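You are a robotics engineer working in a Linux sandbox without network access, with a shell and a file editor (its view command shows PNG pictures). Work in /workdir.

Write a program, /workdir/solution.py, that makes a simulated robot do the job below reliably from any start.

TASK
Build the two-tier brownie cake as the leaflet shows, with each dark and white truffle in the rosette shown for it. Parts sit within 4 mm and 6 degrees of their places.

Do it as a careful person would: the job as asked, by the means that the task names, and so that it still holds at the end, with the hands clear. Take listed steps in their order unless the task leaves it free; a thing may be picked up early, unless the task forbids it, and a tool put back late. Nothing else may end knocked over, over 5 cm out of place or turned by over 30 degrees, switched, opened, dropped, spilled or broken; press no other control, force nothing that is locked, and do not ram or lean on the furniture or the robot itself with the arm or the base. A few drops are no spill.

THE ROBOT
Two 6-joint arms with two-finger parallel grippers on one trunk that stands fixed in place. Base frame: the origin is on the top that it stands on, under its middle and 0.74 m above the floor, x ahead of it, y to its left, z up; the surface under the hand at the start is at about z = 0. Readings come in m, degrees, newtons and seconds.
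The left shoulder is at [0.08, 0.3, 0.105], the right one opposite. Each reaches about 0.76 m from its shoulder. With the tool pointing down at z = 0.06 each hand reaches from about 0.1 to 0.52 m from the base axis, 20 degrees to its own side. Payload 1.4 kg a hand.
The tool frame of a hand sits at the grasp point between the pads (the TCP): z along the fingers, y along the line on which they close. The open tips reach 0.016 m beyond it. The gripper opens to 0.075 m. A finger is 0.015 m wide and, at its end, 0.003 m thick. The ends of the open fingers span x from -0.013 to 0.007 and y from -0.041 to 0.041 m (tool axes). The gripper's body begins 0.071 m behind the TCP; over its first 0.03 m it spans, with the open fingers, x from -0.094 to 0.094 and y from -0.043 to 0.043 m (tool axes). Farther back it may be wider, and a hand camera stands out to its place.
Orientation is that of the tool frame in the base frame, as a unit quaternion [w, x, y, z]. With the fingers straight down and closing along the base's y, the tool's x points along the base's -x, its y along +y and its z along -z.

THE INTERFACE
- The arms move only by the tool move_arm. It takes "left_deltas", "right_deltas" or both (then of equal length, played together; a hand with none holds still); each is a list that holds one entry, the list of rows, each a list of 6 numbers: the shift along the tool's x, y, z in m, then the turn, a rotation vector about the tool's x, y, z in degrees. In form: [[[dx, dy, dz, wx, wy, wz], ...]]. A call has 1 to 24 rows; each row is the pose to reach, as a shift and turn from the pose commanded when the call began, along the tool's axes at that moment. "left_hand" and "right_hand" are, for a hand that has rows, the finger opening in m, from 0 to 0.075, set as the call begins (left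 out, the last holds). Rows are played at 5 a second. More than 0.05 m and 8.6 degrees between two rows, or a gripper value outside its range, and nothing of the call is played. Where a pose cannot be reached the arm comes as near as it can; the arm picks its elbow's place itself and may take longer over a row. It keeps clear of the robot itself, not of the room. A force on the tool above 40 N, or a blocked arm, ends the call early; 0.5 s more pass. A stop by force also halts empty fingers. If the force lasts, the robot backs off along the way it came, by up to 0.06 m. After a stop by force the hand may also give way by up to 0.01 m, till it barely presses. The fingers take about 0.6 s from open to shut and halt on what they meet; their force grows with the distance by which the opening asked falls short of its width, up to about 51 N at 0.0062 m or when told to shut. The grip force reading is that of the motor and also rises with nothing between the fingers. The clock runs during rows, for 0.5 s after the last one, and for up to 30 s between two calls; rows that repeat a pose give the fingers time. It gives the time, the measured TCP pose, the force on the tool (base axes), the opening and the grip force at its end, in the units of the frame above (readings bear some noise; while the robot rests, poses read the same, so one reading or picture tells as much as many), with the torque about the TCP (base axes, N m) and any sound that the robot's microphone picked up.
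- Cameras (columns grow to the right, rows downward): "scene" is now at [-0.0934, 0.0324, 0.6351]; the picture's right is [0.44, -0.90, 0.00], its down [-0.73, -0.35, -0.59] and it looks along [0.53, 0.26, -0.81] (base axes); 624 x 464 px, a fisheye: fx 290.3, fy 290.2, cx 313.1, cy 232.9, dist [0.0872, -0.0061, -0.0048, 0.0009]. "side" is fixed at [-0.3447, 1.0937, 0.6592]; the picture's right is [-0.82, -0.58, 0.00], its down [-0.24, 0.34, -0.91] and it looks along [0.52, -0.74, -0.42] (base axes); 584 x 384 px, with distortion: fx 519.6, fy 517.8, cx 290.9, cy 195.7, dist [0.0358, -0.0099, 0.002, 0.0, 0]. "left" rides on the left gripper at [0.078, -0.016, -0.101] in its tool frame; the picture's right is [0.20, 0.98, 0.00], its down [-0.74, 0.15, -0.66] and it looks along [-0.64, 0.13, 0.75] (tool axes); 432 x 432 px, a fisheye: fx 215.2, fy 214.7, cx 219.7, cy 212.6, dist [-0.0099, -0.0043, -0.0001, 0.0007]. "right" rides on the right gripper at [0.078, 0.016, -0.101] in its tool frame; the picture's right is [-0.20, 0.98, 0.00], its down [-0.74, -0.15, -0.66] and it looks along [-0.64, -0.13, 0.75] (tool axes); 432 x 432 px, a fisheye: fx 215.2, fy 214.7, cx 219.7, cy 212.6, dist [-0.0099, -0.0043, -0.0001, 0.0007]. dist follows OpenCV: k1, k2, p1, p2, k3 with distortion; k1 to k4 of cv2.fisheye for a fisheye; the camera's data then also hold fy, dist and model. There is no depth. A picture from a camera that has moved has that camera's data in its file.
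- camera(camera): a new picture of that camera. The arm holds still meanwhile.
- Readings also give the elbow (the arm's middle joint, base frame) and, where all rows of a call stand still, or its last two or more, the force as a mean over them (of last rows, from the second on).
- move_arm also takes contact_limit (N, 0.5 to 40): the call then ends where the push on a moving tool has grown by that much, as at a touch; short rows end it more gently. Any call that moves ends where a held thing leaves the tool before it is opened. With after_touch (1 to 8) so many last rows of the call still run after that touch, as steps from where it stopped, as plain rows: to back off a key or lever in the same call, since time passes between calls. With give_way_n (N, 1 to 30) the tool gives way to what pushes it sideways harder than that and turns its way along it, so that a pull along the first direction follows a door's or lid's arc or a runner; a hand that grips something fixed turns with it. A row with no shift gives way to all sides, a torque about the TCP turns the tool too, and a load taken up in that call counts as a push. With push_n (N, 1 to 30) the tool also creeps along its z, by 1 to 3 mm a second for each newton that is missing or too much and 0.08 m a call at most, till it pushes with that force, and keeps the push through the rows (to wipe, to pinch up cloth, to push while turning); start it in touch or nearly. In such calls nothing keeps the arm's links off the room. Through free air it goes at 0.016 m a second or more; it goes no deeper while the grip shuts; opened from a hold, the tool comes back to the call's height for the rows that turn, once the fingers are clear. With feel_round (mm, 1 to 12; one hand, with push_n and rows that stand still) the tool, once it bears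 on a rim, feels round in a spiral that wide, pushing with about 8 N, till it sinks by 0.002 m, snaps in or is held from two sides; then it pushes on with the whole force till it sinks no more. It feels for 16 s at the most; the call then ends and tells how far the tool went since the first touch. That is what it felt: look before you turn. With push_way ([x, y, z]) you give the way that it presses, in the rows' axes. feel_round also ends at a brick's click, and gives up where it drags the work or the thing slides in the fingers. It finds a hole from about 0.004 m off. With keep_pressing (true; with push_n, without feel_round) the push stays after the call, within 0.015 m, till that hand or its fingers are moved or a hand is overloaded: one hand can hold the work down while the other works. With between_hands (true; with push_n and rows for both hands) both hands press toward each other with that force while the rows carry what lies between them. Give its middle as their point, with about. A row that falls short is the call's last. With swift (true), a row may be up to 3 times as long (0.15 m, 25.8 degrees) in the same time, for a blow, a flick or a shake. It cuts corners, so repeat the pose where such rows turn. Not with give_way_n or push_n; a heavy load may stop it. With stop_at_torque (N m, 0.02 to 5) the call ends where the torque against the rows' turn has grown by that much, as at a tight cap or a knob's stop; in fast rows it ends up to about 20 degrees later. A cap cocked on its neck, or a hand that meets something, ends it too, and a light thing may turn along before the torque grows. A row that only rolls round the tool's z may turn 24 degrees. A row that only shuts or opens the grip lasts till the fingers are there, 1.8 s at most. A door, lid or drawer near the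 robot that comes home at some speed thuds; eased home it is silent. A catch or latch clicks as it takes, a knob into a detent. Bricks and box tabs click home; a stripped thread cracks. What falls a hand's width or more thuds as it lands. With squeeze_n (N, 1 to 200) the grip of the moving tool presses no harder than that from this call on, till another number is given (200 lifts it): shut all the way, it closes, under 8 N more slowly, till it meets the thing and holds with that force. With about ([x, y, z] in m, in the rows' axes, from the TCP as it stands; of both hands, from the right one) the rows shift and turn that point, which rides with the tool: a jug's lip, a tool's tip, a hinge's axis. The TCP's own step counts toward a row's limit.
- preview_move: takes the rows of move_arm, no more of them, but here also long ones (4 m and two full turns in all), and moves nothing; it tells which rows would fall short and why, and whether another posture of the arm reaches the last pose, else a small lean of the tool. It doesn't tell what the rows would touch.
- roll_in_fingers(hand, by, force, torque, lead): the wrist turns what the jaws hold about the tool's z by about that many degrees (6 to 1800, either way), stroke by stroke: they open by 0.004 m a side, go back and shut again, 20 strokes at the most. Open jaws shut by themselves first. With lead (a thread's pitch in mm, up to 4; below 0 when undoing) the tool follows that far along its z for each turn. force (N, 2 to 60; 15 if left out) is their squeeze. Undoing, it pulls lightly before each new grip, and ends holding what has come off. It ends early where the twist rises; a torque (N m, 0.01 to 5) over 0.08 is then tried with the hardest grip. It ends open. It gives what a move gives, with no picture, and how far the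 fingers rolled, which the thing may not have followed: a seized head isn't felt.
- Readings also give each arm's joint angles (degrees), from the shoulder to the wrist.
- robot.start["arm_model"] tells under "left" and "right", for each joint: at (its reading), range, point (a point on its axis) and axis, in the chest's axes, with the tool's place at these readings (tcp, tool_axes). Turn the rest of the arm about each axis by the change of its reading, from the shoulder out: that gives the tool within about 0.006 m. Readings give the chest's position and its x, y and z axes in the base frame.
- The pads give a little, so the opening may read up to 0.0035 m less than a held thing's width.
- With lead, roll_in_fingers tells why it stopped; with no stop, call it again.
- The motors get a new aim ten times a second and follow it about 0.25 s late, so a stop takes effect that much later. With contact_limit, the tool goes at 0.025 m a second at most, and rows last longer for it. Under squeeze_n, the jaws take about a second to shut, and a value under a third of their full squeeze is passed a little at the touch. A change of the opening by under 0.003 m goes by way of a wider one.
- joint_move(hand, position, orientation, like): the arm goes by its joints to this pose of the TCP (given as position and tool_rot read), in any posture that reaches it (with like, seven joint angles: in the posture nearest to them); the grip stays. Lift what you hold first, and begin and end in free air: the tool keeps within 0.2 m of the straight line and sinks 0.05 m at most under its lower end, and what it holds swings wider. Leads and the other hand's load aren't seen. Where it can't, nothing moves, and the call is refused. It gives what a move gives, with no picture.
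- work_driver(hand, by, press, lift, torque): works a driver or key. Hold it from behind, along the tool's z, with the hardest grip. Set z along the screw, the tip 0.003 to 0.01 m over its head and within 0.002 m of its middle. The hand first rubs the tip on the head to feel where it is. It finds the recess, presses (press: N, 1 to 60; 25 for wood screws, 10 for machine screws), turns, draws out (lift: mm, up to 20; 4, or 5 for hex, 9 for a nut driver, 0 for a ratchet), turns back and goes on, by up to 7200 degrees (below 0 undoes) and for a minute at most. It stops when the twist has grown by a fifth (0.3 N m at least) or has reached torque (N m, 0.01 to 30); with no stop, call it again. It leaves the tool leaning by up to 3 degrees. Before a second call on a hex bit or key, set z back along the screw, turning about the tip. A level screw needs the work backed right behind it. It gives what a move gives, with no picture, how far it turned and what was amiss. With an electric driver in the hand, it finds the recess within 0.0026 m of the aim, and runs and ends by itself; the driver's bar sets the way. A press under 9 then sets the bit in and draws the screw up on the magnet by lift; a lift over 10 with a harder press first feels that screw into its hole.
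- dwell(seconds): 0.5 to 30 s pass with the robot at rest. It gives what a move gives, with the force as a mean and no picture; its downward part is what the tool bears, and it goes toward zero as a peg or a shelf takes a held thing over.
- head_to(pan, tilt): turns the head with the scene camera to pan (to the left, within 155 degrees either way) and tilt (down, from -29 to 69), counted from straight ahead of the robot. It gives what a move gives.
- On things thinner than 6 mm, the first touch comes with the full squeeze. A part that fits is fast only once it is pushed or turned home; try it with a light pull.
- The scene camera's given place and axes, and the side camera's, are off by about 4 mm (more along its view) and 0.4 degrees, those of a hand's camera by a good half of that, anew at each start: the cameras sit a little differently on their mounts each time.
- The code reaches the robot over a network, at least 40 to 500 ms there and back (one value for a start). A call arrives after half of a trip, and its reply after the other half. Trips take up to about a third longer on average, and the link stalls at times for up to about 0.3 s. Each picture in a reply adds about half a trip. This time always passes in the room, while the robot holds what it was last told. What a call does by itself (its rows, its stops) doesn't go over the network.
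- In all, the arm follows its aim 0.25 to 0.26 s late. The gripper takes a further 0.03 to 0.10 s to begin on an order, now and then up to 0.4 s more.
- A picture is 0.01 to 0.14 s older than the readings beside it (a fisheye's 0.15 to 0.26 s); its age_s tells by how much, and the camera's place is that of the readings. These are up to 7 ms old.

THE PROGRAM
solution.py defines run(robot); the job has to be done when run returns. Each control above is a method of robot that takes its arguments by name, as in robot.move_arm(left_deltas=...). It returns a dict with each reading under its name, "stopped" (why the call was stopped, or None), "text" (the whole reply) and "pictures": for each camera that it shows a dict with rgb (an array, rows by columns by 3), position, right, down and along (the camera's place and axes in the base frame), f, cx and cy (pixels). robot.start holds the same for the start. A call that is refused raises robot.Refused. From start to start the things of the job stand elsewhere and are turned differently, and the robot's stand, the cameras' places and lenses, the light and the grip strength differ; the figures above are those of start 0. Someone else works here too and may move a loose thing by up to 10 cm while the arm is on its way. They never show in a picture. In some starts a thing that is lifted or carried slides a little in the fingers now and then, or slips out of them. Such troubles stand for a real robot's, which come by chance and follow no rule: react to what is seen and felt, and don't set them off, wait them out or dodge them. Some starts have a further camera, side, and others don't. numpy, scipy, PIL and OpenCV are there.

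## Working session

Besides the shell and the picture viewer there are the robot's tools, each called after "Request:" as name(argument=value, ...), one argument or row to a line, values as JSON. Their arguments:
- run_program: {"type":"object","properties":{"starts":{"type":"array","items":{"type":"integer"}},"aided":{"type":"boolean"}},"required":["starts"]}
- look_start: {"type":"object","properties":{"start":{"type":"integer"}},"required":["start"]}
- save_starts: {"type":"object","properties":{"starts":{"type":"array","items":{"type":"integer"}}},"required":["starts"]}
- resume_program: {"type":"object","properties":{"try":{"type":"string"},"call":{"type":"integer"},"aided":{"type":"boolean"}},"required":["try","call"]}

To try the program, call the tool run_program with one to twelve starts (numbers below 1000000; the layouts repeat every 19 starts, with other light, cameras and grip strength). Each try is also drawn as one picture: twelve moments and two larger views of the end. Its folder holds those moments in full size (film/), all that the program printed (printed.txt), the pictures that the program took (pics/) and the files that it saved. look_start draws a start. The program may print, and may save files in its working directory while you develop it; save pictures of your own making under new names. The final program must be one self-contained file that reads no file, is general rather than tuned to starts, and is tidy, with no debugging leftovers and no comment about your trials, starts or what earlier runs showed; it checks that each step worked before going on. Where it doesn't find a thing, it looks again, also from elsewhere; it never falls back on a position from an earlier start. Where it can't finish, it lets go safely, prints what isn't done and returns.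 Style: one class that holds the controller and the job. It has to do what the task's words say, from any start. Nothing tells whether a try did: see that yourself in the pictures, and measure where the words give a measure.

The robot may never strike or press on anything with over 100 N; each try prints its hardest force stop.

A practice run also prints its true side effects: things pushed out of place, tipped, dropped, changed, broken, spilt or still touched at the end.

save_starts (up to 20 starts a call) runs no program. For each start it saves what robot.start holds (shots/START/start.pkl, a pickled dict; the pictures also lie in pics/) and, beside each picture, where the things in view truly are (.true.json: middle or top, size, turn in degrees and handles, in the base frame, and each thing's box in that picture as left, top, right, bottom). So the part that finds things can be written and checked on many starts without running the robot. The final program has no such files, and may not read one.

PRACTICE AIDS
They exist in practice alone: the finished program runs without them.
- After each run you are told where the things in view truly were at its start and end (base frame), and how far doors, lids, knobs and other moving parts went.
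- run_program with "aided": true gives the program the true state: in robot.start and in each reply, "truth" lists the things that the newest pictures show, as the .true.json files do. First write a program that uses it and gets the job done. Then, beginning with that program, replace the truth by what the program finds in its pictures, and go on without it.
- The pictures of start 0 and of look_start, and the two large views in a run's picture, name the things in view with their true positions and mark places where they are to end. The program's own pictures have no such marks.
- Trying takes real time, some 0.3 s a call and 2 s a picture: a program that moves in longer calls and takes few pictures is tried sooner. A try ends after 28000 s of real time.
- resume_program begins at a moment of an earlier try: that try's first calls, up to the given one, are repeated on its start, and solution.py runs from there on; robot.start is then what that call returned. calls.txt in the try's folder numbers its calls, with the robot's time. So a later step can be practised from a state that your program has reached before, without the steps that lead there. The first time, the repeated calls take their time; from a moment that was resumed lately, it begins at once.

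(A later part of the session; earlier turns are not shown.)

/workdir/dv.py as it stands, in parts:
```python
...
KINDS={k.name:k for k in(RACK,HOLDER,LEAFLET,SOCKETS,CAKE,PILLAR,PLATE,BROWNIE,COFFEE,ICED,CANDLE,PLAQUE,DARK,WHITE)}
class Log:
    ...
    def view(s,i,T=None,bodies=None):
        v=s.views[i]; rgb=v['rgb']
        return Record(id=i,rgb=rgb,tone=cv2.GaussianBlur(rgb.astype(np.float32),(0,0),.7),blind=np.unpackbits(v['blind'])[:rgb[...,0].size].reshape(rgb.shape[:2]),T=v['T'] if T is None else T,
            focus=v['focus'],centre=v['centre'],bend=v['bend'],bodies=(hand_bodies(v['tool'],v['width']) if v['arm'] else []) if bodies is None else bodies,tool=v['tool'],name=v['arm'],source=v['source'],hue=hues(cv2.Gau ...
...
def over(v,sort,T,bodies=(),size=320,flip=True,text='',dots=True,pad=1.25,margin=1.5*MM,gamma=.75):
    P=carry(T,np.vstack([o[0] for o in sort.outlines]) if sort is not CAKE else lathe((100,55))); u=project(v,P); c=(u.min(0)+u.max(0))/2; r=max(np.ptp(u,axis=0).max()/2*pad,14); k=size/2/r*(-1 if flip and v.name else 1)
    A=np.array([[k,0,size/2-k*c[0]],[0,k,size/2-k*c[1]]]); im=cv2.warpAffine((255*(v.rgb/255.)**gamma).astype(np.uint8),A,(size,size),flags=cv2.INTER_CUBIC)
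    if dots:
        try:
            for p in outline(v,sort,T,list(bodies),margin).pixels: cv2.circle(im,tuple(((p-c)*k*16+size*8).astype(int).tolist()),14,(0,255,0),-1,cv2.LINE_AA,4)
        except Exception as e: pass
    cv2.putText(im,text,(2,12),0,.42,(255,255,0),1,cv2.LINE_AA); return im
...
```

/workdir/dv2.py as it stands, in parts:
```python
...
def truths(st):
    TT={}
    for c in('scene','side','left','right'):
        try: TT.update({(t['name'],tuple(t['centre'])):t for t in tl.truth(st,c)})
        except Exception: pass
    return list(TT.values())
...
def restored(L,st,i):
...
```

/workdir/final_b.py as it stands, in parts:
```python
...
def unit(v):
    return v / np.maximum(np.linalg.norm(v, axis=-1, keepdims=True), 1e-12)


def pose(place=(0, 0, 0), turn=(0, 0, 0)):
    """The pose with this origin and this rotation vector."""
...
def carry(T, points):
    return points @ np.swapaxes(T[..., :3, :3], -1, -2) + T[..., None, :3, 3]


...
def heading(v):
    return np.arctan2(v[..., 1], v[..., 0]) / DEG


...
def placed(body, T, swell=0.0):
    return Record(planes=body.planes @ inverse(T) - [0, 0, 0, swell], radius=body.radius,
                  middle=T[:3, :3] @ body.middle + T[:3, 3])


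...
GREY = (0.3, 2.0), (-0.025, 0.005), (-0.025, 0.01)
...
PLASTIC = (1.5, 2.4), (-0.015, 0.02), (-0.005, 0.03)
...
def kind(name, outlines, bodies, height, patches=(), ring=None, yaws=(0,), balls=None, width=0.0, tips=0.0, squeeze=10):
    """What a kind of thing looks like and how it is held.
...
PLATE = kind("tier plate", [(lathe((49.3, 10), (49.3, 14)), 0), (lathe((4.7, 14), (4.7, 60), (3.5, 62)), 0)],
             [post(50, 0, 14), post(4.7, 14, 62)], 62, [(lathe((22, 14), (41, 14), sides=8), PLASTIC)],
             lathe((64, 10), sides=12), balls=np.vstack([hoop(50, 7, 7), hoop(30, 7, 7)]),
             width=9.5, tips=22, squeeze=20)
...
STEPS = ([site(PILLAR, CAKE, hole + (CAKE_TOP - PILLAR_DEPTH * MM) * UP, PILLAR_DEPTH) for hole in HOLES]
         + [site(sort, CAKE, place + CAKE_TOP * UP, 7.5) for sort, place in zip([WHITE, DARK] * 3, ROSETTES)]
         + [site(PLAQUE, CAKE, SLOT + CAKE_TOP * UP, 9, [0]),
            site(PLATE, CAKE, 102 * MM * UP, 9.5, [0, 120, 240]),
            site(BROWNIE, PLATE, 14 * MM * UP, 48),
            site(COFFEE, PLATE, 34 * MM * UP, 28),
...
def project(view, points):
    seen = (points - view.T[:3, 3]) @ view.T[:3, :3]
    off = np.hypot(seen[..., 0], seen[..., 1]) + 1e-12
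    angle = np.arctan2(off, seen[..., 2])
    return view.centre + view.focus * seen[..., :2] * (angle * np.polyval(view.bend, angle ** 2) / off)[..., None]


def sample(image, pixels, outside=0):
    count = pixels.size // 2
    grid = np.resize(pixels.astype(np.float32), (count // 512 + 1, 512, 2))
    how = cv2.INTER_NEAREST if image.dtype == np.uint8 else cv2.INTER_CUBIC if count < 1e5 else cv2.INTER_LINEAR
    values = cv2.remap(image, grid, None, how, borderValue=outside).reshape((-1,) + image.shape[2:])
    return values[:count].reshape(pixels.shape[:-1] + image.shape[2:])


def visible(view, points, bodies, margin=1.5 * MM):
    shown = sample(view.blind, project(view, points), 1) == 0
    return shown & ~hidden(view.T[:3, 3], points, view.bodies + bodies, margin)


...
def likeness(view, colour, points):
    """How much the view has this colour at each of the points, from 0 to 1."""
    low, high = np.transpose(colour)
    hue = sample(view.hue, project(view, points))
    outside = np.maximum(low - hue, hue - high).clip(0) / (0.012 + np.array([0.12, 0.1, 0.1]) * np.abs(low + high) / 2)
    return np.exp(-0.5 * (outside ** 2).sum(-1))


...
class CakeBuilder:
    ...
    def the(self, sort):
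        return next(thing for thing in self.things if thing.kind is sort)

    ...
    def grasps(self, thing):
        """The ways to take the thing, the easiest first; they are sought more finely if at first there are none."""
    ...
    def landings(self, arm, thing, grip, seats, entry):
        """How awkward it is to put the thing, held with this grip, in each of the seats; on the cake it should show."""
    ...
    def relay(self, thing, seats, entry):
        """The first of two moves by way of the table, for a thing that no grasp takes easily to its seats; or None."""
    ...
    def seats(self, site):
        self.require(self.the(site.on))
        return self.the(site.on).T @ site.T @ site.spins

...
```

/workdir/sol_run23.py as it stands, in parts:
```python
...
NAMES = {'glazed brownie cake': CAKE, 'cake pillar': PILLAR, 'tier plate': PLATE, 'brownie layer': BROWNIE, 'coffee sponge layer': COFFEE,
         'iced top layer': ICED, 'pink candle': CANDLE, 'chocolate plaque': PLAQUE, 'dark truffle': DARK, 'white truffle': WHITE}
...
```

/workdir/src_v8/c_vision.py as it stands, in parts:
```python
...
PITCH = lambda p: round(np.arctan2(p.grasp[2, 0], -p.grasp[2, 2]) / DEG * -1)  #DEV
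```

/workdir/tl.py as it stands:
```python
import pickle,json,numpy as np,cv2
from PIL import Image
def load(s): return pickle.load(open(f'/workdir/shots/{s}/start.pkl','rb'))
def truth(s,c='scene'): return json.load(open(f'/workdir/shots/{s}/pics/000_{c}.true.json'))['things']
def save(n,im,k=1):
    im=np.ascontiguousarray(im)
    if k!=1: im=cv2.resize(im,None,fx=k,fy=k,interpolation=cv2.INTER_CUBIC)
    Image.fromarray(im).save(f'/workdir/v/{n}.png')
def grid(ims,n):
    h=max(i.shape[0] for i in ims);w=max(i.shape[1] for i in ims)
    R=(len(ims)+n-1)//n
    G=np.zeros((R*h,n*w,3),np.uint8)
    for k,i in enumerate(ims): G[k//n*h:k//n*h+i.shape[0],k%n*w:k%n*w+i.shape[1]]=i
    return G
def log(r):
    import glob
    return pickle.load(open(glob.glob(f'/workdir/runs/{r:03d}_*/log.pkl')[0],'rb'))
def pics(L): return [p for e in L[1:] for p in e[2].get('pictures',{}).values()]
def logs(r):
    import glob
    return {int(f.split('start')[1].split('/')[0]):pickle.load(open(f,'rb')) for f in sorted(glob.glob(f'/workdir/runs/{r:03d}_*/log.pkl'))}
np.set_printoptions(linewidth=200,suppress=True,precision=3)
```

```bash
cd /workdir && cat dv2.py; cat dv.py | head -50; ls runs/031_start146/pics/*.png | xargs -n1 basename | tail -28 | tr '\n' ' '; tail -25 t71.py; grep -l "def state\|def rebuild\|def builder" *.py
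```

```text
from dv import *
class Refused(Exception): pass
class Off(CakeBuilder):
    level=1
    def say(s,*a,level=1):
        if level<=s.level: print(*a)
    def call(s,control,**k): return dict(pictures=s.pics)
def off(st):
    s=tl.load(st); b=Off(Record(start=s,Refused=Refused)); b.pics=s['pictures']; return b
def truths(st):
    TT={}
    for c in('scene','side','left','right'):
        try: TT.update({(t['name'],tuple(t['centre'])):t for t in tl.truth(st,c)})
        except Exception: pass
    return list(TT.values())
def draw(b,v,k=1.5):
    im=cv2.resize(v.rgb,None,fx=k,fy=k,interpolation=cv2.INTER_CUBIC); m=cv2.resize(v.blind,im.shape[1::-1],interpolation=0)>0; im[m]=im[m]*[.8,.8,1]
    for t in b.things:
        if t.T is not None:
            for p in outline(v,t.kind,t.T,b.bodies(t),1.5*MM).pixels: cv2.circle(im,tuple(((p*k+(k-1)/2)*16).astype(int).tolist()),10,(0,255,0),-1,cv2.LINE_AA,4)
    return im
def report(b,TT):
    o=''
    for t in b.things:
        if t.T is None: o+=' -'+t.kind.name[:5]*(t.base is None); continue
        C=[x for x in TT if NAMES.get(x['name']) is t.kind]
        if C:
            x=min(C,key=lambda x:np.linalg.norm(x['centre'][:2]-t.T[:2,3])); e=np.linalg.norm(x['centre'][:2]-t.T[:2,3])*1e3; y=wrapped(x['yaw']-heading(t.T[:3,0]))*(t.kind in(CAKE,PLAQUE))
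            o+=' %d'%e if e<22 and abs(y)<5 else ' BAD-%s(%d,%d)'%(t.kind.name[:5],e,y)
    return o
def logged(b,L,i):
    d=L.views[i]; c=L.calls[i-1]
    for a,x in zip(b.arms,c['arms']): a.q=x['q']; a.errors=x['errors']; a.width=[k['reply'][a.name+'_grip_width'] for k in L.calls[:i] if a.name+'_grip_width' in k['reply']][-1]
    G=d['T'] if d['arm'] else d['source']; name=d['arm'] or 'scene'
    b.pics={name:dict(rgb=d['rgb'],f=d['focus'][0],fy=d['focus'][1],cx=d['centre'][0],cy=d['centre'][1],dist=list(d['bend'][3::-1]),position=G[:3,3],right=G[:3,0],down=G[:3,1],along=G[:3,2])}
    if not d['arm']: return b.look()
    a=b.arms[d['arm']=='right']; a.mount=d['mount']; keep=b.locate; b.locate=lambda *x:None; a.q=d['source']; v=b.look(a); b.locate=keep; return v
def filled(st):
    b=off(st); TT=truths(st%19)+truths(st%19+19); C=np.array([t['centre'] for t in TT if t['name']=='pink candle'][0])*[1,1,0]
    b.the(HOLDER).T=pose(C); b.the(RACK).T=pose(C+[.075,.61,0]); b.the(LEAFLET).T=upright(C+[.165,.345,0],0)
    for s in (st%19,st%19+19):
        o=off(s); o.review(o.look())
        if o.the(LEAFLET).T is not None: b.the(LEAFLET).T=o.the(LEAFLET).T
    for t in TT:
        k=NAMES.get(t['name']); T=upright(np.array(t['centre'])*[1,1,0],t['yaw'])
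        if k and not any(x.kind is k and x.T is not None and np.linalg.norm(x.T[:3,3]-T[:3,3])<.01 for x in b.things):
            f=[x for x in b.things if x.kind is k and x.T is None and x.base is None]
            if f: f[0].T=T
    b.settle()
    for a in b.arms: a.calibrated=True; a.q=PARKED.copy()
    return b
def restored(L,st,i):
    "builder with the state of the log at call i"
    b=off(st%19); c=L.calls[i-1]; d=L.views[max(j for j in L.views if j<=i)]
    for t,x in zip(b.things,d['things']): t.T=x[1]; t.base=None; t.site=STEPS[0] if x[4] else None
    for a,x in zip(b.arms,c['arms']):
        a.q=x['q']; a.errors=x['errors']; a.calibrated=True; a.width=[k['reply'][a.name+'_grip_width'] for k in L.calls[:i] if a.name+'_grip_width' in k['reply']][-1]
        if x['held']: a.held=b.the(KINDS[x['held']]); a.held.T=None; a.grip=a.taken=x['grip']
    return b
import glob,pickle,sys
exec(''.join(open(f).read() for f in sorted(glob.glob('/workdir/src/[a-z]_*.py'))))
import tl; from tl import save,grid
KINDS={k.name:k for k in(RACK,HOLDER,LEAFLET,SOCKETS,CAKE,PILLAR,PLATE,BROWNIE,COFFEE,ICED,CANDLE,PLAQUE,DARK,WHITE)}
class Log:
    def __init__(s,r,st=None):
        f=sorted(glob.glob(f'/workdir/runs/{r:03d}_start{"*" if st is None else st}/log.pkl'))[0]; s.L=pickle.load(open(f,'rb')); s.dir=f[:-8]
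        s.calls=[e[1] for e in s.L if e[0]=='call']; s.views={e[1]['id']:e[1] for e in s.L if e[0]=='view'}; s.matches=[e[1] for e in s.L if e[0]=='match']
        for m in s.matches: m['bodies']=[Record(planes=b[0].astype(float),middle=b[1],radius=b[2]) if type(b) is tuple else b for b in m['bodies']]
    def view(s,i,T=None,bodies=None):
        v=s.views[i]; rgb=v['rgb']
        return Record(id=i,rgb=rgb,tone=cv2.GaussianBlur(rgb.astype(np.float32),(0,0),.7),blind=np.unpackbits(v['blind'])[:rgb[...,0].size].reshape(rgb.shape[:2]),T=v['T'] if T is None else T,
            focus=v['focus'],centre=v['centre'],bend=v['bend'],bodies=(hand_bodies(v['tool'],v['width']) if v['arm'] else []) if bodies is None else bodies,tool=v['tool'],name=v['arm'],source=v['source'],hue=hues(cv2.GaussianBlur(rgb.astype(np.float32),(0,0),.7),v.get('grey',128)))
    def mv(s,m): return [s.view(*a) for a in m['views']]
    def redo(s,m,**k):
        a={n:m[n] for n in('guess','doubt','bodies','reach','spins','pivot','margin')}; a.update(k); return match(s.mv(m),KINDS[m['kind']],**a)
def over(v,sort,T,bodies=(),size=320,flip=True,text='',dots=True,pad=1.25,margin=1.5*MM,gamma=.75):
    P=carry(T,np.vstack([o[0] for o in sort.outlines]) if sort is not CAKE else lathe((100,55))); u=project(v,P); c=(u.min(0)+u.max(0))/2; r=max(np.ptp(u,axis=0).max()/2*pad,14); k=size/2/r*(-1 if flip and v.name else 1)
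    A=np.array([[k,0,size/2-k*c[0]],[0,k,size/2-k*c[1]]]); im=cv2.warpAffine((255*(v.rgb/255.)**gamma).astype(np.uint8),A,(size,size),flags=cv2.INTER_CUBIC)
    if dots:
        try:
            for p in outline(v,sort,T,list(bodies),margin).pixels: cv2.circle(im,tuple(((p-c)*k*16+size*8).astype(int).tolist()),14,(0,255,0),-1,cv2.LINE_AA,4)
        except Exception as e: pass
    cv2.putText(im,text,(2,12),0,.42,(255,255,0),1,cv2.LINE_AA); return im
def show(L,ms,name='m',n=6,size=300,**k):
    ims=[]
    for m in ms:
        v=L.mv(m)[-1]; ims.append(over(v,KINDS[m['kind']],m['T'],m['bodies'],size,text='%d %s s%.2f h%.2f'%(v.id,m['kind'][:7],m['score'],m['share']),margin=m['margin'],**k))
    save(name,grid(ims,n))
NAMES = {'glazed brownie cake': CAKE, 'cake pillar': PILLAR, 'tier plate': PLATE, 'brownie layer': BROWNIE, 'coffee sponge layer': COFFEE,
         'iced top layer': ICED, 'pink candle': CANDLE, 'chocolate plaque': PLAQUE, 'dark truffle': DARK, 'white truffle': WHITE}

def offline(st):
    s=tl.load(st%19); b=CakeBuilder(Record(start=s)); TT=[]
    for c in('scene','side','left','right'):
        try: TT+=tl.truth(st%19,c)
        except Exception: pass
    fill(b,TT)
    for a in b.arms: a.mount=inverse(a.reading)@camera_pose(s['pictures'][a.name])
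    return b
def replay_view(b,L,i):
    v=L.view(i); d=L.views[i]; v.arm=None if d['arm'] is None else b.arms[d['arm']=='right']
    if v.arm: v.arm.mount=d['mount']; v.arm.width=d['width']
    b.refresh(v); return v
383_right.png 387_left.png 389_left.png 399_left.png 404_left.png 406_left.png 415_left.png 417_left.png 430_left.png 435_left.png 437_left.png 446_left.png 448_left.png 462_left.png 466_right.png 468_right.png 479_right.png 481_scene.png 484_right.png 486_right.png 494_right.png 496_right.png 505_right.png 513_left.png 515_left.png 523_left.png 525_left.png 538_left.png from dv2 import *
import re
np.set_printoptions(linewidth=220,suppress=True,precision=1)
site=STEPS[9]
def along(v,C,bodies,dz=.2):
    S=C@site.T; moves=S@pose(np.outer(np.arange(-6,6.1,.5),[MM,0,0]))@inverse(S)
    f=match(v,PLAQUE,S,spread([4,.7,dz],[3,.5,2]),bodies,moves,S)
    eye=unit(carry(inverse(S),v.T[None,:3,3])[0])
    return (inverse(S)@f.T)[:3,3]*1e3,f.score,f.share,eye
runs=[(21,s) for s in range(101,110)]+[(23,s) for s in range(112,124)]+[(26,106),(27,106),(27,111)]
for r,st in runs[int(sys.argv[1])::2]:
    L=Log(r,st); i0=[int(x) for x in re.findall(r'\[(\d+) \d+s\] CHECK plaque',open(L.dir+'/said.txt').read())][-1]; out=[]
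    for i,d in L.views.items():
        C=[m for m in L.matches if m['views'][0][0]==i and m['kind']=='cake' and m['score']>.6]
        if i<i0 or not d['arm'] or not C: continue
        m=C[-1]; v=L.mv(m)[0]
        if np.linalg.norm(v.T[:3,3]-m['T'][:3,3])>.33: continue
        bodies=[placed(b,T) for n,T,*_ in d['things'] if T is not None and n!='plaque' for b in KINDS[n].bodies]
        for a in L.calls[i-1]['arms']:
            if a['held']: bodies+=[placed(b,a['tool']@a['grip']) for b in KINDS[a['held']].bodies]
        x,s,h,e=along(v,m['T'],bodies)
        if i==i0: first=(x,s,h,e)
        elif s>.7 and h>.4 and abs(e[0])<.45: out.append(x[0])
    print(r,st,'end-on',first[0],'s%.2f h%.2f'%first[1:3],'eye',first[3],'| face-on',np.array(out),'diff %.1f'%(first[0][0]-np.median(out)) if out else '')
```

```bash
cd /workdir && sed -n 296,322p runs/031_start138/calls.txt | tr '\n' ';'; python - <<'EOF'
import cv2,glob,numpy as np
ids=['330_left','334_left','337_left','339_left','375_left','378_left','387_left','390_left']
ims=[cv2.imread(f'runs/031_start138/pics/{i}.png')[::-1,::-1].copy() for i in ids]
for im,i in zip(ims,ids): cv2.putText(im,i,(4,16),0,.5,(0,255,255),1)
cv2.imwrite('v/a.png',np.vstack([np.hstack(ims[:4]),np.hstack(ims[4:])]))
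EOF
ls runs/031_start138/film
```

```text
296 579.4 s camera;297 581.6 s move_arm;298 581.7 s camera;299 582.9 s move_arm;300 583.0 s camera;301 588.6 s move_arm;302 590.6 s move_arm;303 590.7 s camera;304 591.2 s camera;305 591.4 s camera;306 596.7 s move_arm;307 602.0 s move_arm;308 602.0 s camera;309 602.5 s camera;310 602.7 s camera;311 606.5 s move_arm;312 610.1 s move_arm;313 610.2 s camera;314 610.8 s camera;315 611.1 s camera;316 616.8 s move_arm;317 617.6 s move_arm;318 623.0 s move_arm;319 623.8 s move_arm;320 623.9 s camera;321 624.6 s camera;322 624.8 s camera;00_0s.png
01_46s.png
02_85s.png
03_152s.png
04_241s.png
05_331s.png
06_460s.png
07_591s.png
08_624s.png
09_704s.png
10_791s.png
11_905s.png
```

View /workdir/v/a.png

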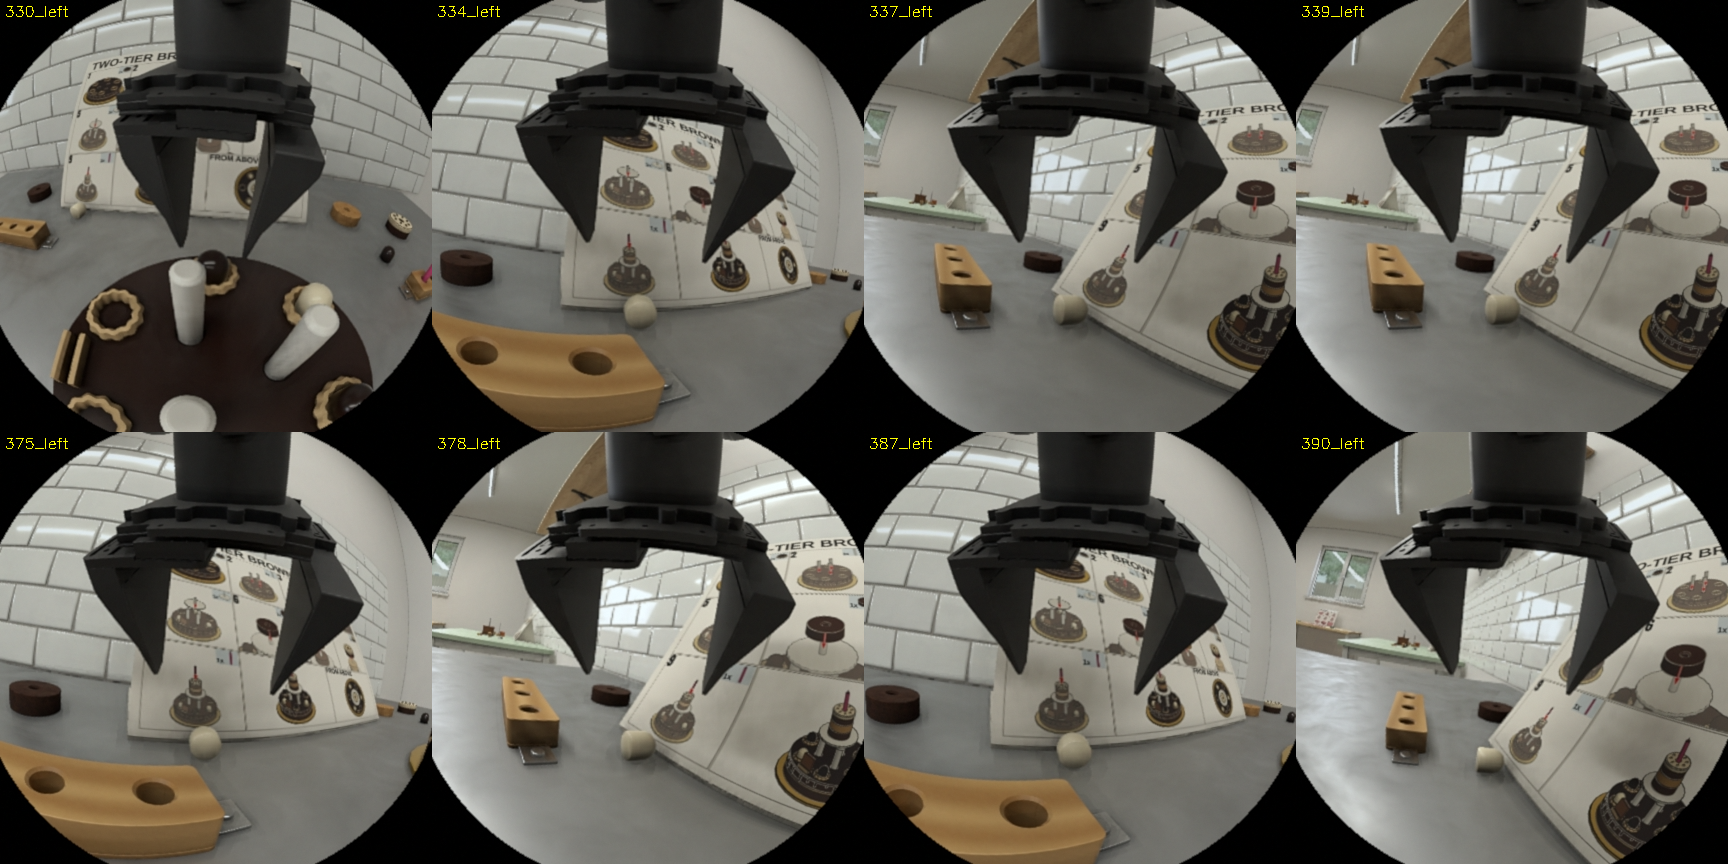

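```bash
cd /workdir && cat > t72.py <<'EOF'
from dv2 import *
np.set_printoptions(linewidth=220,suppress=True,precision=1)
L=Log(32,147); b=restored(L,147,333)
for t in b.things: print(t.kind.name, None if t.T is None else (t.T[:3,3]*1e3, round(heading(t.T[:3,0]))))
site=STEPS[10]; seats=b.seats(site); th=b.the(PLATE)
ways=b.grasps(th); print(len(ways),'ways',[(w.arm.name,PITCH(w),round(w.cost,1)) for w in ways[:10]])
import collections
print(collections.Counter((w.arm.name,PITCH(w)) for w in ways))
seen=set()
for way in ways:
    grip = way.arm.name, *(way.grip[:3, 2] * 2).round(1)
    if grip in seen: continue
    seen.add(grip); print(way.arm.name,PITCH(way),round(way.cost,1),round(heading(way.grasp[:3,1])),b.landings(way.arm,th,way.grip,seats,site.entry))
print(b.relay(th,seats,site.entry))
EOF
python t72.py; grep -h "=== tier\|RELAY" runs/0{21,23,24}_*/said.txt | cut -c1-90 | sed -E 's/^[^ ]* [0-9]+s\] //' | sort | uniq -c | sort -k2 | head -70; grep "SLID" -A0 -B3 runs/0{17,18,21,23,24,30,32}_*/said.txt | grep -c SLID
```

```text
leaflet (array([567.3, 135.4,   0. ]), 2)
cake (array([257.6, 147.2,   0. ]), -77)
pillar rack (array([456.1, 421.1,   0. ]), 0)
candle holder (array([ 384. , -189.2,    0. ]), 0)
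tier plate (array([706.1, 724.6,   0. ]), 0)
coffee sponge layer (array([265.3, -78.5,   0. ]), 0)
iced top layer (array([486.7, -12.9,   0. ]), 0)
brownie layer (array([546.5, 404.1,   0. ]), -1)
white truffle (array([313.2, 198.8,  52. ]), 43)
dark truffle (array([330.1, 124.9,  52. ]), 73)
white truffle (array([274.5,  73.4,  52. ]), -17)
dark truffle (array([240.7, 221.1,  52. ]), 43)
white truffle (array([185.2, 169.6,  52. ]), 43)
dark truffle (array([202.1,  95.7,  52. ]), 58)
pillar (array([247.9, 115.8,  16.5]), -62)
pillar (array([235.2, 171.4,  16.5]), -92)
pillar (array([289.7, 154.6,  16.5]), -92)
candle (array([ 384. , -189.2,    4. ]), 0)
plaque (array([173.4, 128. ,  52. ]), -77)
0 ways []
Counter()
None
      1 === RELAY iced top layer right pitch 8 cost 3.1 [295. -45.]
      1 === RELAY plaque right pitch 0 cost 2.4 [250. -45.]
      1 === RELAY plaque right pitch 0 cost 2.7 [ 340. -225.]
      2 === RELAY plaque right pitch 24 cost 2.9 [295.  -0.]
      1 === RELAY white truffle right pitch -8 cost 2.5 [295.  -0.]
      3 === tier plate
      1 === tier plate left pitch 16 cost 0.4
      2 === tier plate left pitch 16 cost 0.9
      1 === tier plate left pitch 16 cost 1.1
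      1 === tier plate left pitch 16 cost 1.2
      1 === tier plate left pitch 16 cost 1.3
      1 === tier plate left pitch 16.0 cost 0.3
      1 === tier plate left pitch 16.0 cost 0.5
      1 === tier plate left pitch 16.0 cost 1.0
      1 === tier plate left pitch 16.0 cost 1.2
      1 === tier plate left pitch 16.0 cost 1.5
      1 === tier plate left pitch 16.0 cost 1.7
      1 === tier plate left pitch 24 cost 1.1
      1 === tier plate left pitch 24 cost 1.3
      1 === tier plate left pitch 24 cost 1.8
      1 === tier plate left pitch 24 cost 2.4
      1 === tier plate left pitch 24 cost 2.5
      1 === tier plate left pitch 24.0 cost 1.3
      1 === tier plate left pitch 24.0 cost 1.7
      1 === tier plate left pitch 32 cost 3.5
      1 === tier plate left pitch 8.0 cost 1.8
18
```

```bash
cd /workdir && W=200 ./sd 32 147 2 | grep -E "found|GONE" | head -30; i=$(./sd 32 147 2 | grep "found tier" | head -1 | sed -E 's/\[([0-9]+).*/\1/'); python - <<EOF
from dv2 import *
L=Log(32,147); d=L.views[$i]; v=L.view($i); im=cv2.resize(v.rgb,None,fx=2,fy=2,interpolation=cv2.INTER_CUBIC)
for m in L.matches:
    if m['views'][0][0]==$i and m['kind']=='tier plate':
        print(m['T'][:3,3],m['score'],m['share']); p=project(v,m['T'][:3,3])*2; cv2.circle(im,tuple(p.astype(int).tolist()),30,(255,0,0),1)
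save('m',im)
EOF
```

```text
[10] found leaflet [566.5 138.1 0.3] m0.68 s0.99 h1.00
[10] found cake [257.5 149.7 -1.1] m0.94 s0.99 h1.00
[10] found candle holder [384.7 -188.1 -0.1] m1.00 s0.92 h1.00
[10] found coffee sponge layer [265.8 -76.6 -0.1] m1.00 s0.99 h1.00
[10] found iced top layer [488.6 -12.7 0] m0.99 s0.87 h1.00
[10] found brownie layer [548 405.1 0.1] m0.93 s0.85 h1.00
[10] found white truffle [270.6 -172.5 -0] m0.99 s0.72 h1.00
[10] found dark truffle [285.9 -293.8 -0] m0.99 s1.00 h1.00
[10] found white truffle [446.1 147.5 -0] m0.89 s0.78 h1.00
[10] found dark truffle [462.3 -141.3 0.1] m0.99 s1.00 h1.00
[10] found white truffle [535.3 -196 -0] m0.89 s0.76 h1.00
[10] found dark truffle [333.4 -178.3 -0] m0.92 s1.00 h1.00
[13] found pillar rack [457.1 420.4 0] m0.93 s1.00 h1.00
[280] found tier plate [700.9 714.9 0.4] m0.54 s0.69 h0.80
[0.701 0.715 0.   ] 0.6865651619450753 0.8
```

View /workdir/v/m.png

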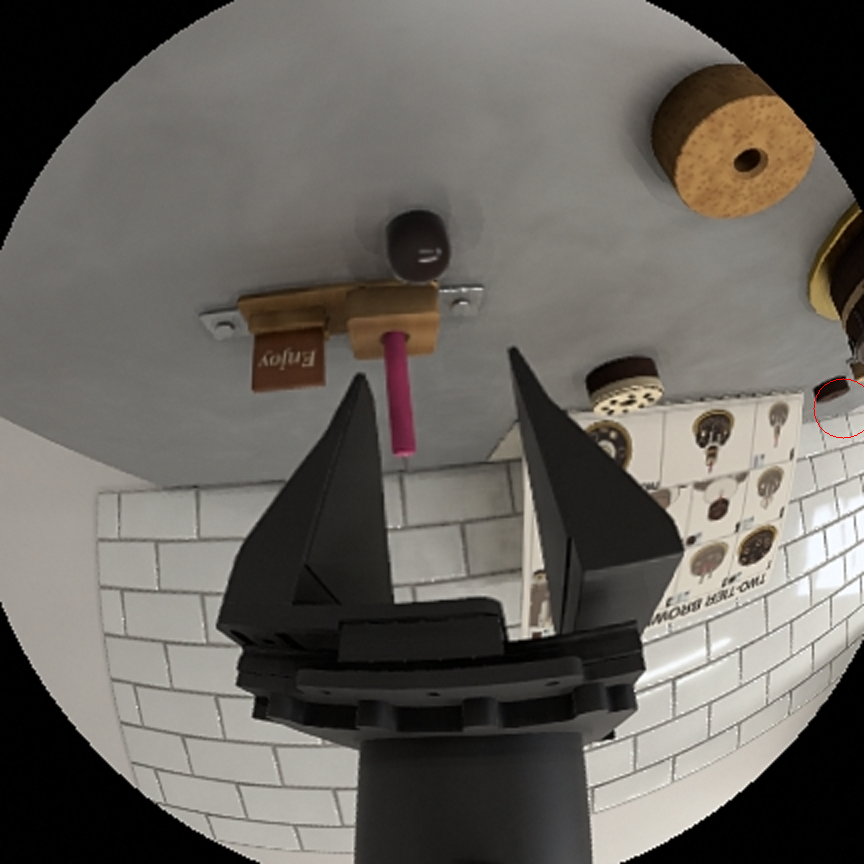

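```bash
cd /workdir && cat > t73.py <<'EOF'
from dv2 import *
np.set_printoptions(linewidth=220,suppress=True,precision=3)
L=Log(32,147); ims=[]
for i,d in L.views.items():
    v=L.view(i); T=pose([.265,.415,0]); bodies=[placed(b,X) for n,X,*_ in d['things'] if X is not None and n!='tier plate' for b in KINDS[n].bodies]
    P=carry(T,PLATE.patches[0][0]); vis=visible(v,P,bodies)
    if vis.mean()>.5 and (i<120 or not d['arm']):
        h=sample(v.hue,project(v,P))[vis]; ring=carry(T,PLATE.ring)
        print(i,d['arm'],'vis %.2f'%vis.mean(),np.median(h,0),'like %.2f ring %.2f grey %.2f'%(likeness(v,PLASTIC,P).mean(),likeness(v,PLASTIC,ring).mean(),likeness(v,GREY,ring).mean()),d['grey'],np.median(sample(v.tone,project(v,P)),0))
        if len(ims)<6: ims.append(over(v,PLATE,T,bodies,300,text=str(i),dots=False,pad=2.5,gamma=1))
save('m',grid(ims,6))
EOF
python t73.py
```

```text
22 left vis 1.00 [1.572 0.004 0.017] like 0.94 ring 0.26 grey 1.00 [157.128 157.728 155.187] [248.902 248.452 241.689]
24 left vis 1.00 [ 1.794 -0.007 -0.01 ] like 0.73 ring 0.21 grey 0.95 [141.781 141.203 136.196] [251.939 253.311 246.626]
38 right vis 0.56 [ 1.698 -0.001  0.001] like 0.77 ring 0.14 grey 0.94 [133.896 130.672 124.487] [218.951 213.549 201.553]
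40 right vis 1.00 [1.238 0.008 0.024] like 0.56 ring 0.08 grey 0.98 [178.918 176.427 172.469] [225.068 219.869 208.577]
42 right vis 1.00 [1.313 0.007 0.02 ] like 0.69 ring 0.10 grey 0.88 [166.652 164.83  160.893] [221.562 217.137 207.43 ]
46 right vis 1.00 [ 1.732 -0.007 -0.001] like 0.97 ring 0.13 grey 0.93 [130.719 126.85  120.156] [225.412 220.15  208.554]
48 right vis 1.00 [1.565 0.005 0.016] like 0.95 ring 0.17 grey 1.00 [129.963 127.732 123.301] [204.712 200.755 190.915]
87 left vis 0.69 [ 1.075  0.011 -0.001] like 0.18 ring 0.12 grey 0.68 [234.961 237.941 237.677] [254.682 254.616 254.563]
89 left vis 0.69 [1.154 0.011 0.023] like 0.28 ring 0.11 grey 0.63 [215.972 218.691 218.122] [249.445 249.552 241.623]
97 left vis 0.56 [ 1.839 -0.001  0.016] like 0.63 ring 0.15 grey 0.56 [126.552 126.444 124.084] [229.547 228.528 219.969]
```

View /workdir/v/m.png

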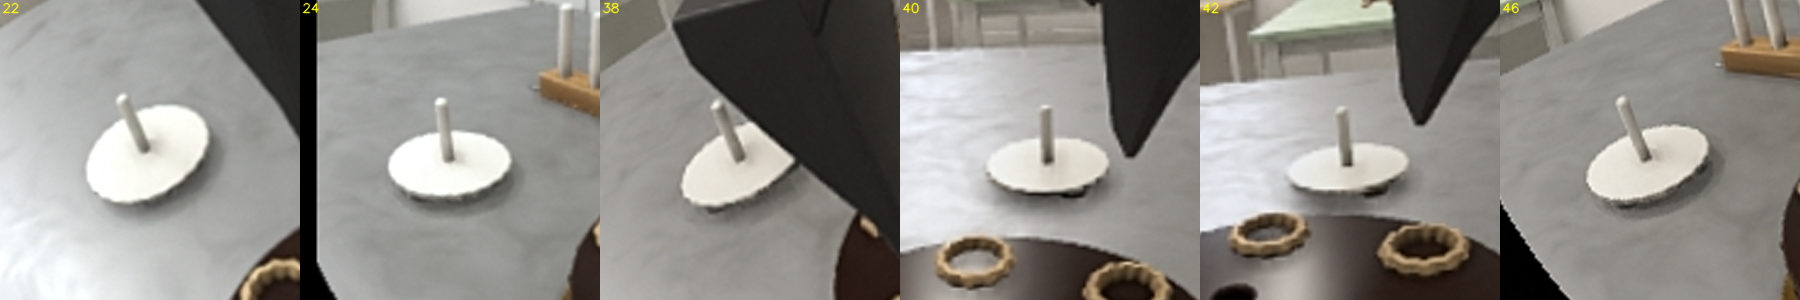

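```bash
cd /workdir && cat > t74.py <<'EOF'
from dv2 import *
import re,os
np.set_printoptions(linewidth=220,suppress=True,precision=0)
inv={v.name:k for k,v in NAMES.items()}
n=0
for f in sorted(glob.glob('runs/0[1-3]*/said.txt')):
    r,st=map(int,re.findall(r'(\d+)_start(\d+)',f)[0])
    if r<17: continue
    TT=truths(st%19)+truths(st%19+19); L=None; late=[]
    for m in re.finditer(r'\[(\d+) \d+s\] found ([a-z ]+) \[([^\]]*)\] (.*)',open(f).read()):
        i,k,p=int(m[1]),m[2],np.array(m[3].split(),float); n+=1
        if k not in inv: continue
        d=min([np.linalg.norm(np.array(t['centre'][:2])*1e3-p[:2]) for t in TT if t['name']==inv[k]],default=-1)
        if d>25 or i>25:
            L=L or Log(r,st); v=L.views[i]; e=v['T'][:3,3]*1e3-p
            print(r,st,i,k,p[:2],'off %d'%d,m[4],v['arm'],'dist %d elev %d'%(np.linalg.norm(e),np.degrees(np.arcsin(unit(e)[2]))))
print(n)
EOF
python t74.py
```

```text
17 40 53 brownie layer [320. 765.] off 8 m1.00 s0.98 h1.00 left dist 378 elev 32
17 49 331 tier plate [268. 378.] off 67 m0.86 s0.91 h0.66 None dist 820 elev 50
17 53 53 brownie layer [342. 545.] off 5 m1.00 s0.95 h1.00 left dist 296 elev 47
17 54 51 brownie layer [225. 489.] off 8 m0.99 s0.96 h1.00 left dist 371 elev 35
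17 54 84 white truffle [ 316. -453.] off 32 m0.75 s0.81 h1.00 left dist 846 elev 14
17 54 198 white truffle [ 314. -486.] off 2 m0.90 s0.78 h1.00 right dist 190 elev 44
17 57 406 coffee sponge layer [ 487. -322.] off 4 m1.00 s1.00 h1.00 None dist 913 elev 43
18 58 53 brownie layer [261. 480.] off 9 m1.00 s0.96 h1.00 left dist 332 elev 37
18 58 173 dark truffle [342. -84.] off 4 m1.00 s1.00 h1.00 None dist 771 elev 55
18 58 227 dark truffle [175. -89.] off 93 m0.79 s0.87 h1.00 left dist 139 elev 72
18 59 10 cake [360. 320.] off 78 m0.96 s0.98 h0.76 None dist 837 elev 49
18 59 44 brownie layer [323. 764.] off 10 m0.87 s0.96 h1.00 left dist 468 elev 24
18 59 71 tier plate [ 87. 584.] off 2 m0.74 s1.00 h0.72 None dist 879 elev 46
18 62 350 tier plate [151. 436.] off 6 m0.60 s0.95 h0.70 None dist 806 elev 52
18 67 10 cake [261. 153.] off 62 m0.98 s1.00 h1.00 None dist 739 elev 59
18 68 243 white truffle [ 150. -350.] off 98 m0.99 s0.69 h1.00 right dist 160 elev 45
18 69 332 tier plate [532. 396.] off 3 m0.90 s0.96 h1.00 None dist 969 elev 40
18 70 151 white truffle [361. -67.] off 60 m0.95 s0.81 h1.00 left dist 235 elev 44
18 71 184 tier plate [244. 465.] off 59 m0.82 s0.94 h0.73 left dist 262 elev 47
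18 72 53 brownie layer [338. 543.] off 6 m1.00 s0.96 h1.00 left dist 298 elev 47
18 72 418 brownie layer [380. 601.] off 69 m0.98 s0.94 h1.00 left dist 230 elev 33
18 74 248 dark truffle [ 506. -103.] off 67 m0.82 s1.00 h1.00 right dist 276 elev 24
18 75 76 tier plate [565. 403.] off 3 m0.91 s0.87 h1.00 left dist 269 elev 49
21 102 53 brownie layer [362. 632.] off 6 m1.00 s0.96 h1.00 left dist 340 elev 36
21 102 407 coffee sponge layer [ 184. -143.] off 1 m1.00 s1.00 h1.00 None dist 704 elev 64
21 102 426 coffee sponge layer [ 183. -144.] off 0 m1.00 s0.99 h1.00 None dist 704 elev 64
21 103 54 brownie layer [541. 425.] off 2 m1.00 s0.94 h1.00 left dist 256 elev 58
21 103 265 tier plate [283. 482.] off 4 m0.90 s0.90 h1.00 left dist 286 elev 43
21 104 53 iced top layer [ 262. -440.] off 9 m0.86 s0.92 h1.00 left dist 735 elev 17
21 105 331 tier plate [200. 368.] off 7 m0.89 s0.93 h0.74 None dist 789 elev 53
21 106 219 brownie layer [182. 365.] off 2 m1.00 s1.00 h0.75 None dist 780 elev 54
21 106 267 white truffle [ 298. -363.] off 61 m0.91 s1.00 h1.00 right dist 198 elev 35
21 107 284 tier plate [537. 393.] off 4 m0.91 s0.98 h1.00 None dist 975 elev 40
21 109 143 white truffle [472.  49.] off 96 m0.89 s0.68 h1.00 left dist 236 elev 43
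21 109 149 tier plate [269. 418.] off 7 m0.94 s0.85 h0.72 left dist 240 elev 53
21 110 54 brownie layer [338. 548.] off 10 m1.00 s0.96 h1.00 left dist 320 elev 42
21 111 54 brownie layer [223. 487.] off 7 m1.00 s0.98 h1.00 left dist 372 elev 35
21 111 144 white truffle [ 316. -488.] off 3 m0.90 s0.74 h1.00 right dist 303 elev 40
21 111 287 dark truffle [ 126. -340.] off 87 m1.00 s0.92 h0.70 right dist 209 elev 55
21 97 61 brownie layer [323. 759.] off 10 m0.89 s0.97 h1.00 left dist 464 elev 25
23 113 78 tier plate [568. 409.] off 4 m0.91 s0.80 h0.95 left dist 319 elev 38
23 114 112 tier plate [349. 390.] off 6 m0.89 s0.84 h0.72 left dist 227 elev 72
23 115 53 brownie layer [268. 479.] off 4 m0.73 s0.96 h0.79 left dist 290 elev 48
23 115 340 brownie layer [331. 411.] off 88 m1.00 s0.92 h1.00 left dist 187 elev 42
23 116 53 brownie layer [322. 762.] off 8 m1.00 s0.97 h1.00 left dist 378 elev 30
23 116 348 tier plate [ 93. 585.] off 9 m0.71 s1.00 h0.70 None dist 881 elev 46
23 117 81 dark truffle [ 254. -372.] off 8 m0.86 s1.00 h1.00 left dist 765 elev 17
23 117 220 dark truffle [517. -35.] off 101 m0.86 s1.00 h1.00 left dist 230 elev 39
23 118 140 brownie layer [150. 524.] off 4 m1.00 s0.96 h0.77 None dist 856 elev 47
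23 118 140 white truffle [ 204. -217.] off 5 m1.00 s0.74 h1.00 None dist 730 elev 60
23 118 145 white truffle [120. -13.] off 4 m1.00 s0.53 h1.00 None dist 667 elev 72
23 118 157 coffee sponge layer [ 277. -324.] off 6 m1.00 s0.98 h1.00 None dist 799 elev 52
23 118 157 white truffle [ 204. -218.] off 5 m1.00 s0.74 h1.00 None dist 730 elev 60
23 119 176 tier plate [155. 431.] off 10 m0.61 s0.96 h0.72 None dist 805 elev 52
23 119 176 dark truffle [310. -58.] off 7 m1.00 s1.00 h1.00 None dist 751 elev 57
23 120 233 white truffle [ 350. -252.] off 18 m1.00 s0.90 h1.00 right dist 194 elev 54
23 121 53 brownie layer [364. 637.] off 8 m1.00 s0.98 h1.00 left dist 343 elev 36
23 121 218 dark truffle [ 310. -229.] off 94 m0.96 s1.00 h1.00 left dist 253 elev 32
23 122 53 brownie layer [546. 423.] off 5 m1.00 s0.93 h1.00 left dist 255 elev 58
23 122 235 tier plate [290. 484.] off 10 m0.65 s0.96 h0.68 right dist 749 elev 14
23 123 55 iced top layer [ 264. -447.] off 4 m0.86 s0.97 h1.00 left dist 737 elev 16
23 123 200 white truffle [ 533. -324.] off 70 m0.90 s0.91 h1.00 right dist 236 elev 39
24 112 80 white truffle [504. -38.] off 48 m0.98 s0.97 h0.88 right dist 201 elev 47
24 112 115 white truffle [ 442. -287.] off 49 m0.91 s0.87 h1.00 right dist 216 elev 45
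24 112 204 dark truffle [ 417. -169.] off 46 m0.89 s1.00 h0.89 right dist 237 elev 58
24 117 53 dark truffle [ 253. -381.] off 2 m0.98 s1.00 h0.62 None dist 815 elev 51
24 117 98 white truffle [ 409. -249.] off 22 m0.88 s0.87 h1.00 right dist 262 elev 37
24 117 234 dark truffle [ 236. -372.] off 21 m0.98 s0.70 h1.00 right dist 263 elev 41
24 122 52 tier plate [285. 478.] off 4 m0.83 s0.90 h1.00 left dist 286 elev 43
24 122 160 dark truffle [322. -26.] off 70 m0.88 s1.00 h0.74 right dist 217 elev 47
24 122 226 brownie layer [547. 423.] off 6 m1.00 s0.94 h1.00 left dist 277 elev 44
25 105 72 tier plate [201. 368.] off 7 m0.88 s0.93 h0.74 None dist 789 elev 53
25 105 72 white truffle [ 519. -279.] off 70 m0.90 s0.83 h1.00 None dist 921 elev 43
25 105 95 white truffle [ 355. -272.] off 31 m0.96 s0.61 h1.00 None dist 821 elev 50
25 105 98 white truffle [ 185. -231.] off 47 m1.00 s0.85 h1.00 right dist 157 elev 67
25 105 122 white truffle [ 230. -184.] off 60 m1.00 s0.64 h1.00 None dist 734 elev 59
25 105 205 dark truffle [313. -39.] off 46 m0.99 s1.00 h1.00 None dist 753 elev 57
25 105 360 white truffle [ 359. -272.] off 36 m0.90 s0.61 h1.00 right dist 166 elev 41
25 110 54 white truffle [ 212. -143.] off 56 m0.91 s0.88 h1.00 left dist 180 elev 33
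25 110 54 dark truffle [ 441. -176.] off 7 m0.86 s1.00 h1.00 left dist 309 elev 18
25 110 60 brownie layer [339. 546.] off 7 m1.00 s0.95 h1.00 left dist 352 elev 33
25 110 86 white truffle [250.  12.] off 81 m1.00 s0.81 h1.00 None dist 716 elev 62
25 110 106 white truffle [ 196. -111.] off 66 m1.00 s0.68 h1.00 None dist 701 elev 64
25 110 135 white truffle [404.  15.] off 47 m0.94 s0.85 h1.00 None dist 800 elev 52
25 110 248 dark truffle [400. -73.] off 4 m1.00 s1.00 h1.00 None dist 801 elev 52
25 110 282 white truffle [251.  12.] off 81 m1.00 s0.54 h1.00 None dist 716 elev 62
25 110 293 white truffle [251.  12.] off 81 m1.00 s0.61 h1.00 None dist 716 elev 62
25 110 304 white truffle [251.  12.] off 81 m1.00 s0.60 h1.00 None dist 717 elev 62
25 110 315 white truffle [251.  12.] off 81 m1.00 s0.60 h1.00 None dist 717 elev 62
25 110 326 white truffle [250.  12.] off 81 m1.00 s0.81 h1.00 None dist 716 elev 62
25 110 337 white truffle [250.  12.] off 81 m1.00 s0.74 h1.00 None dist 716 elev 62
26 106 71 brownie layer [182. 366.] off 2 m1.00 s0.98 h0.75 None dist 780 elev 54
26 106 444 tier plate [327. 345.] off 1 m0.92 s0.97 h1.00 None dist 833 elev 49
26 106 481 brownie layer [144. 422.] off 65 m0.86 s0.94 h0.81 left dist 217 elev 41
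26 106 564 iced top layer [512.  83.] off 2 m0.99 s0.87 h1.00 None dist 876 elev 46
26 111 55 brownie layer [224. 487.] off 7 m1.00 s0.98 h1.00 left dist 373 elev 35
26 111 73 white truffle [ 314. -485.] off 2 m0.89 s0.82 h1.00 right dist 301 elev 40
26 111 277 tier plate [279. 318.] off 3 m0.92 s0.97 h1.00 None dist 802 elev 52
26 111 284 tier plate [201. 329.] off 81 m0.90 s0.98 h0.87 None dist 774 elev 55
26 111 395 iced top layer [ 312. -154.] off 2 m1.00 s0.90 h1.00 None dist 768 elev 56
27 106 76 brownie layer [182. 366.] off 1 m1.00 s0.98 h0.75 None dist 780 elev 54
27 111 53 brownie layer [224. 487.] off 6 m1.00 s0.98 h1.00 left dist 373 elev 35
27 111 71 white truffle [ 316. -482.] off 5 m0.73 s0.83 h1.00 left dist 645 elev 20
30 125 241 dark truffle [ 440. -175.] off 53 m0.85 s1.00 h1.00 left dist 205 elev 35
30 126 202 tier plate [532. 390.] off 3 m0.94 s0.81 h1.00 left dist 421 elev 27
30 126 206 white truffle [ 408. -258.] off 4 m0.96 s0.76 h1.00 None dist 845 elev 48
30 129 55 brownie layer [340. 548.] off 8 m1.00 s0.98 h1.00 left dist 299 elev 48
32 138 400 tier plate [154. 430.] off 9 m0.84 s0.97 h0.95 left dist 267 elev 55
32 147 280 tier plate [701. 715.] off 528 m0.54 s0.69 h0.80 right dist 1041 elev 6
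928
```

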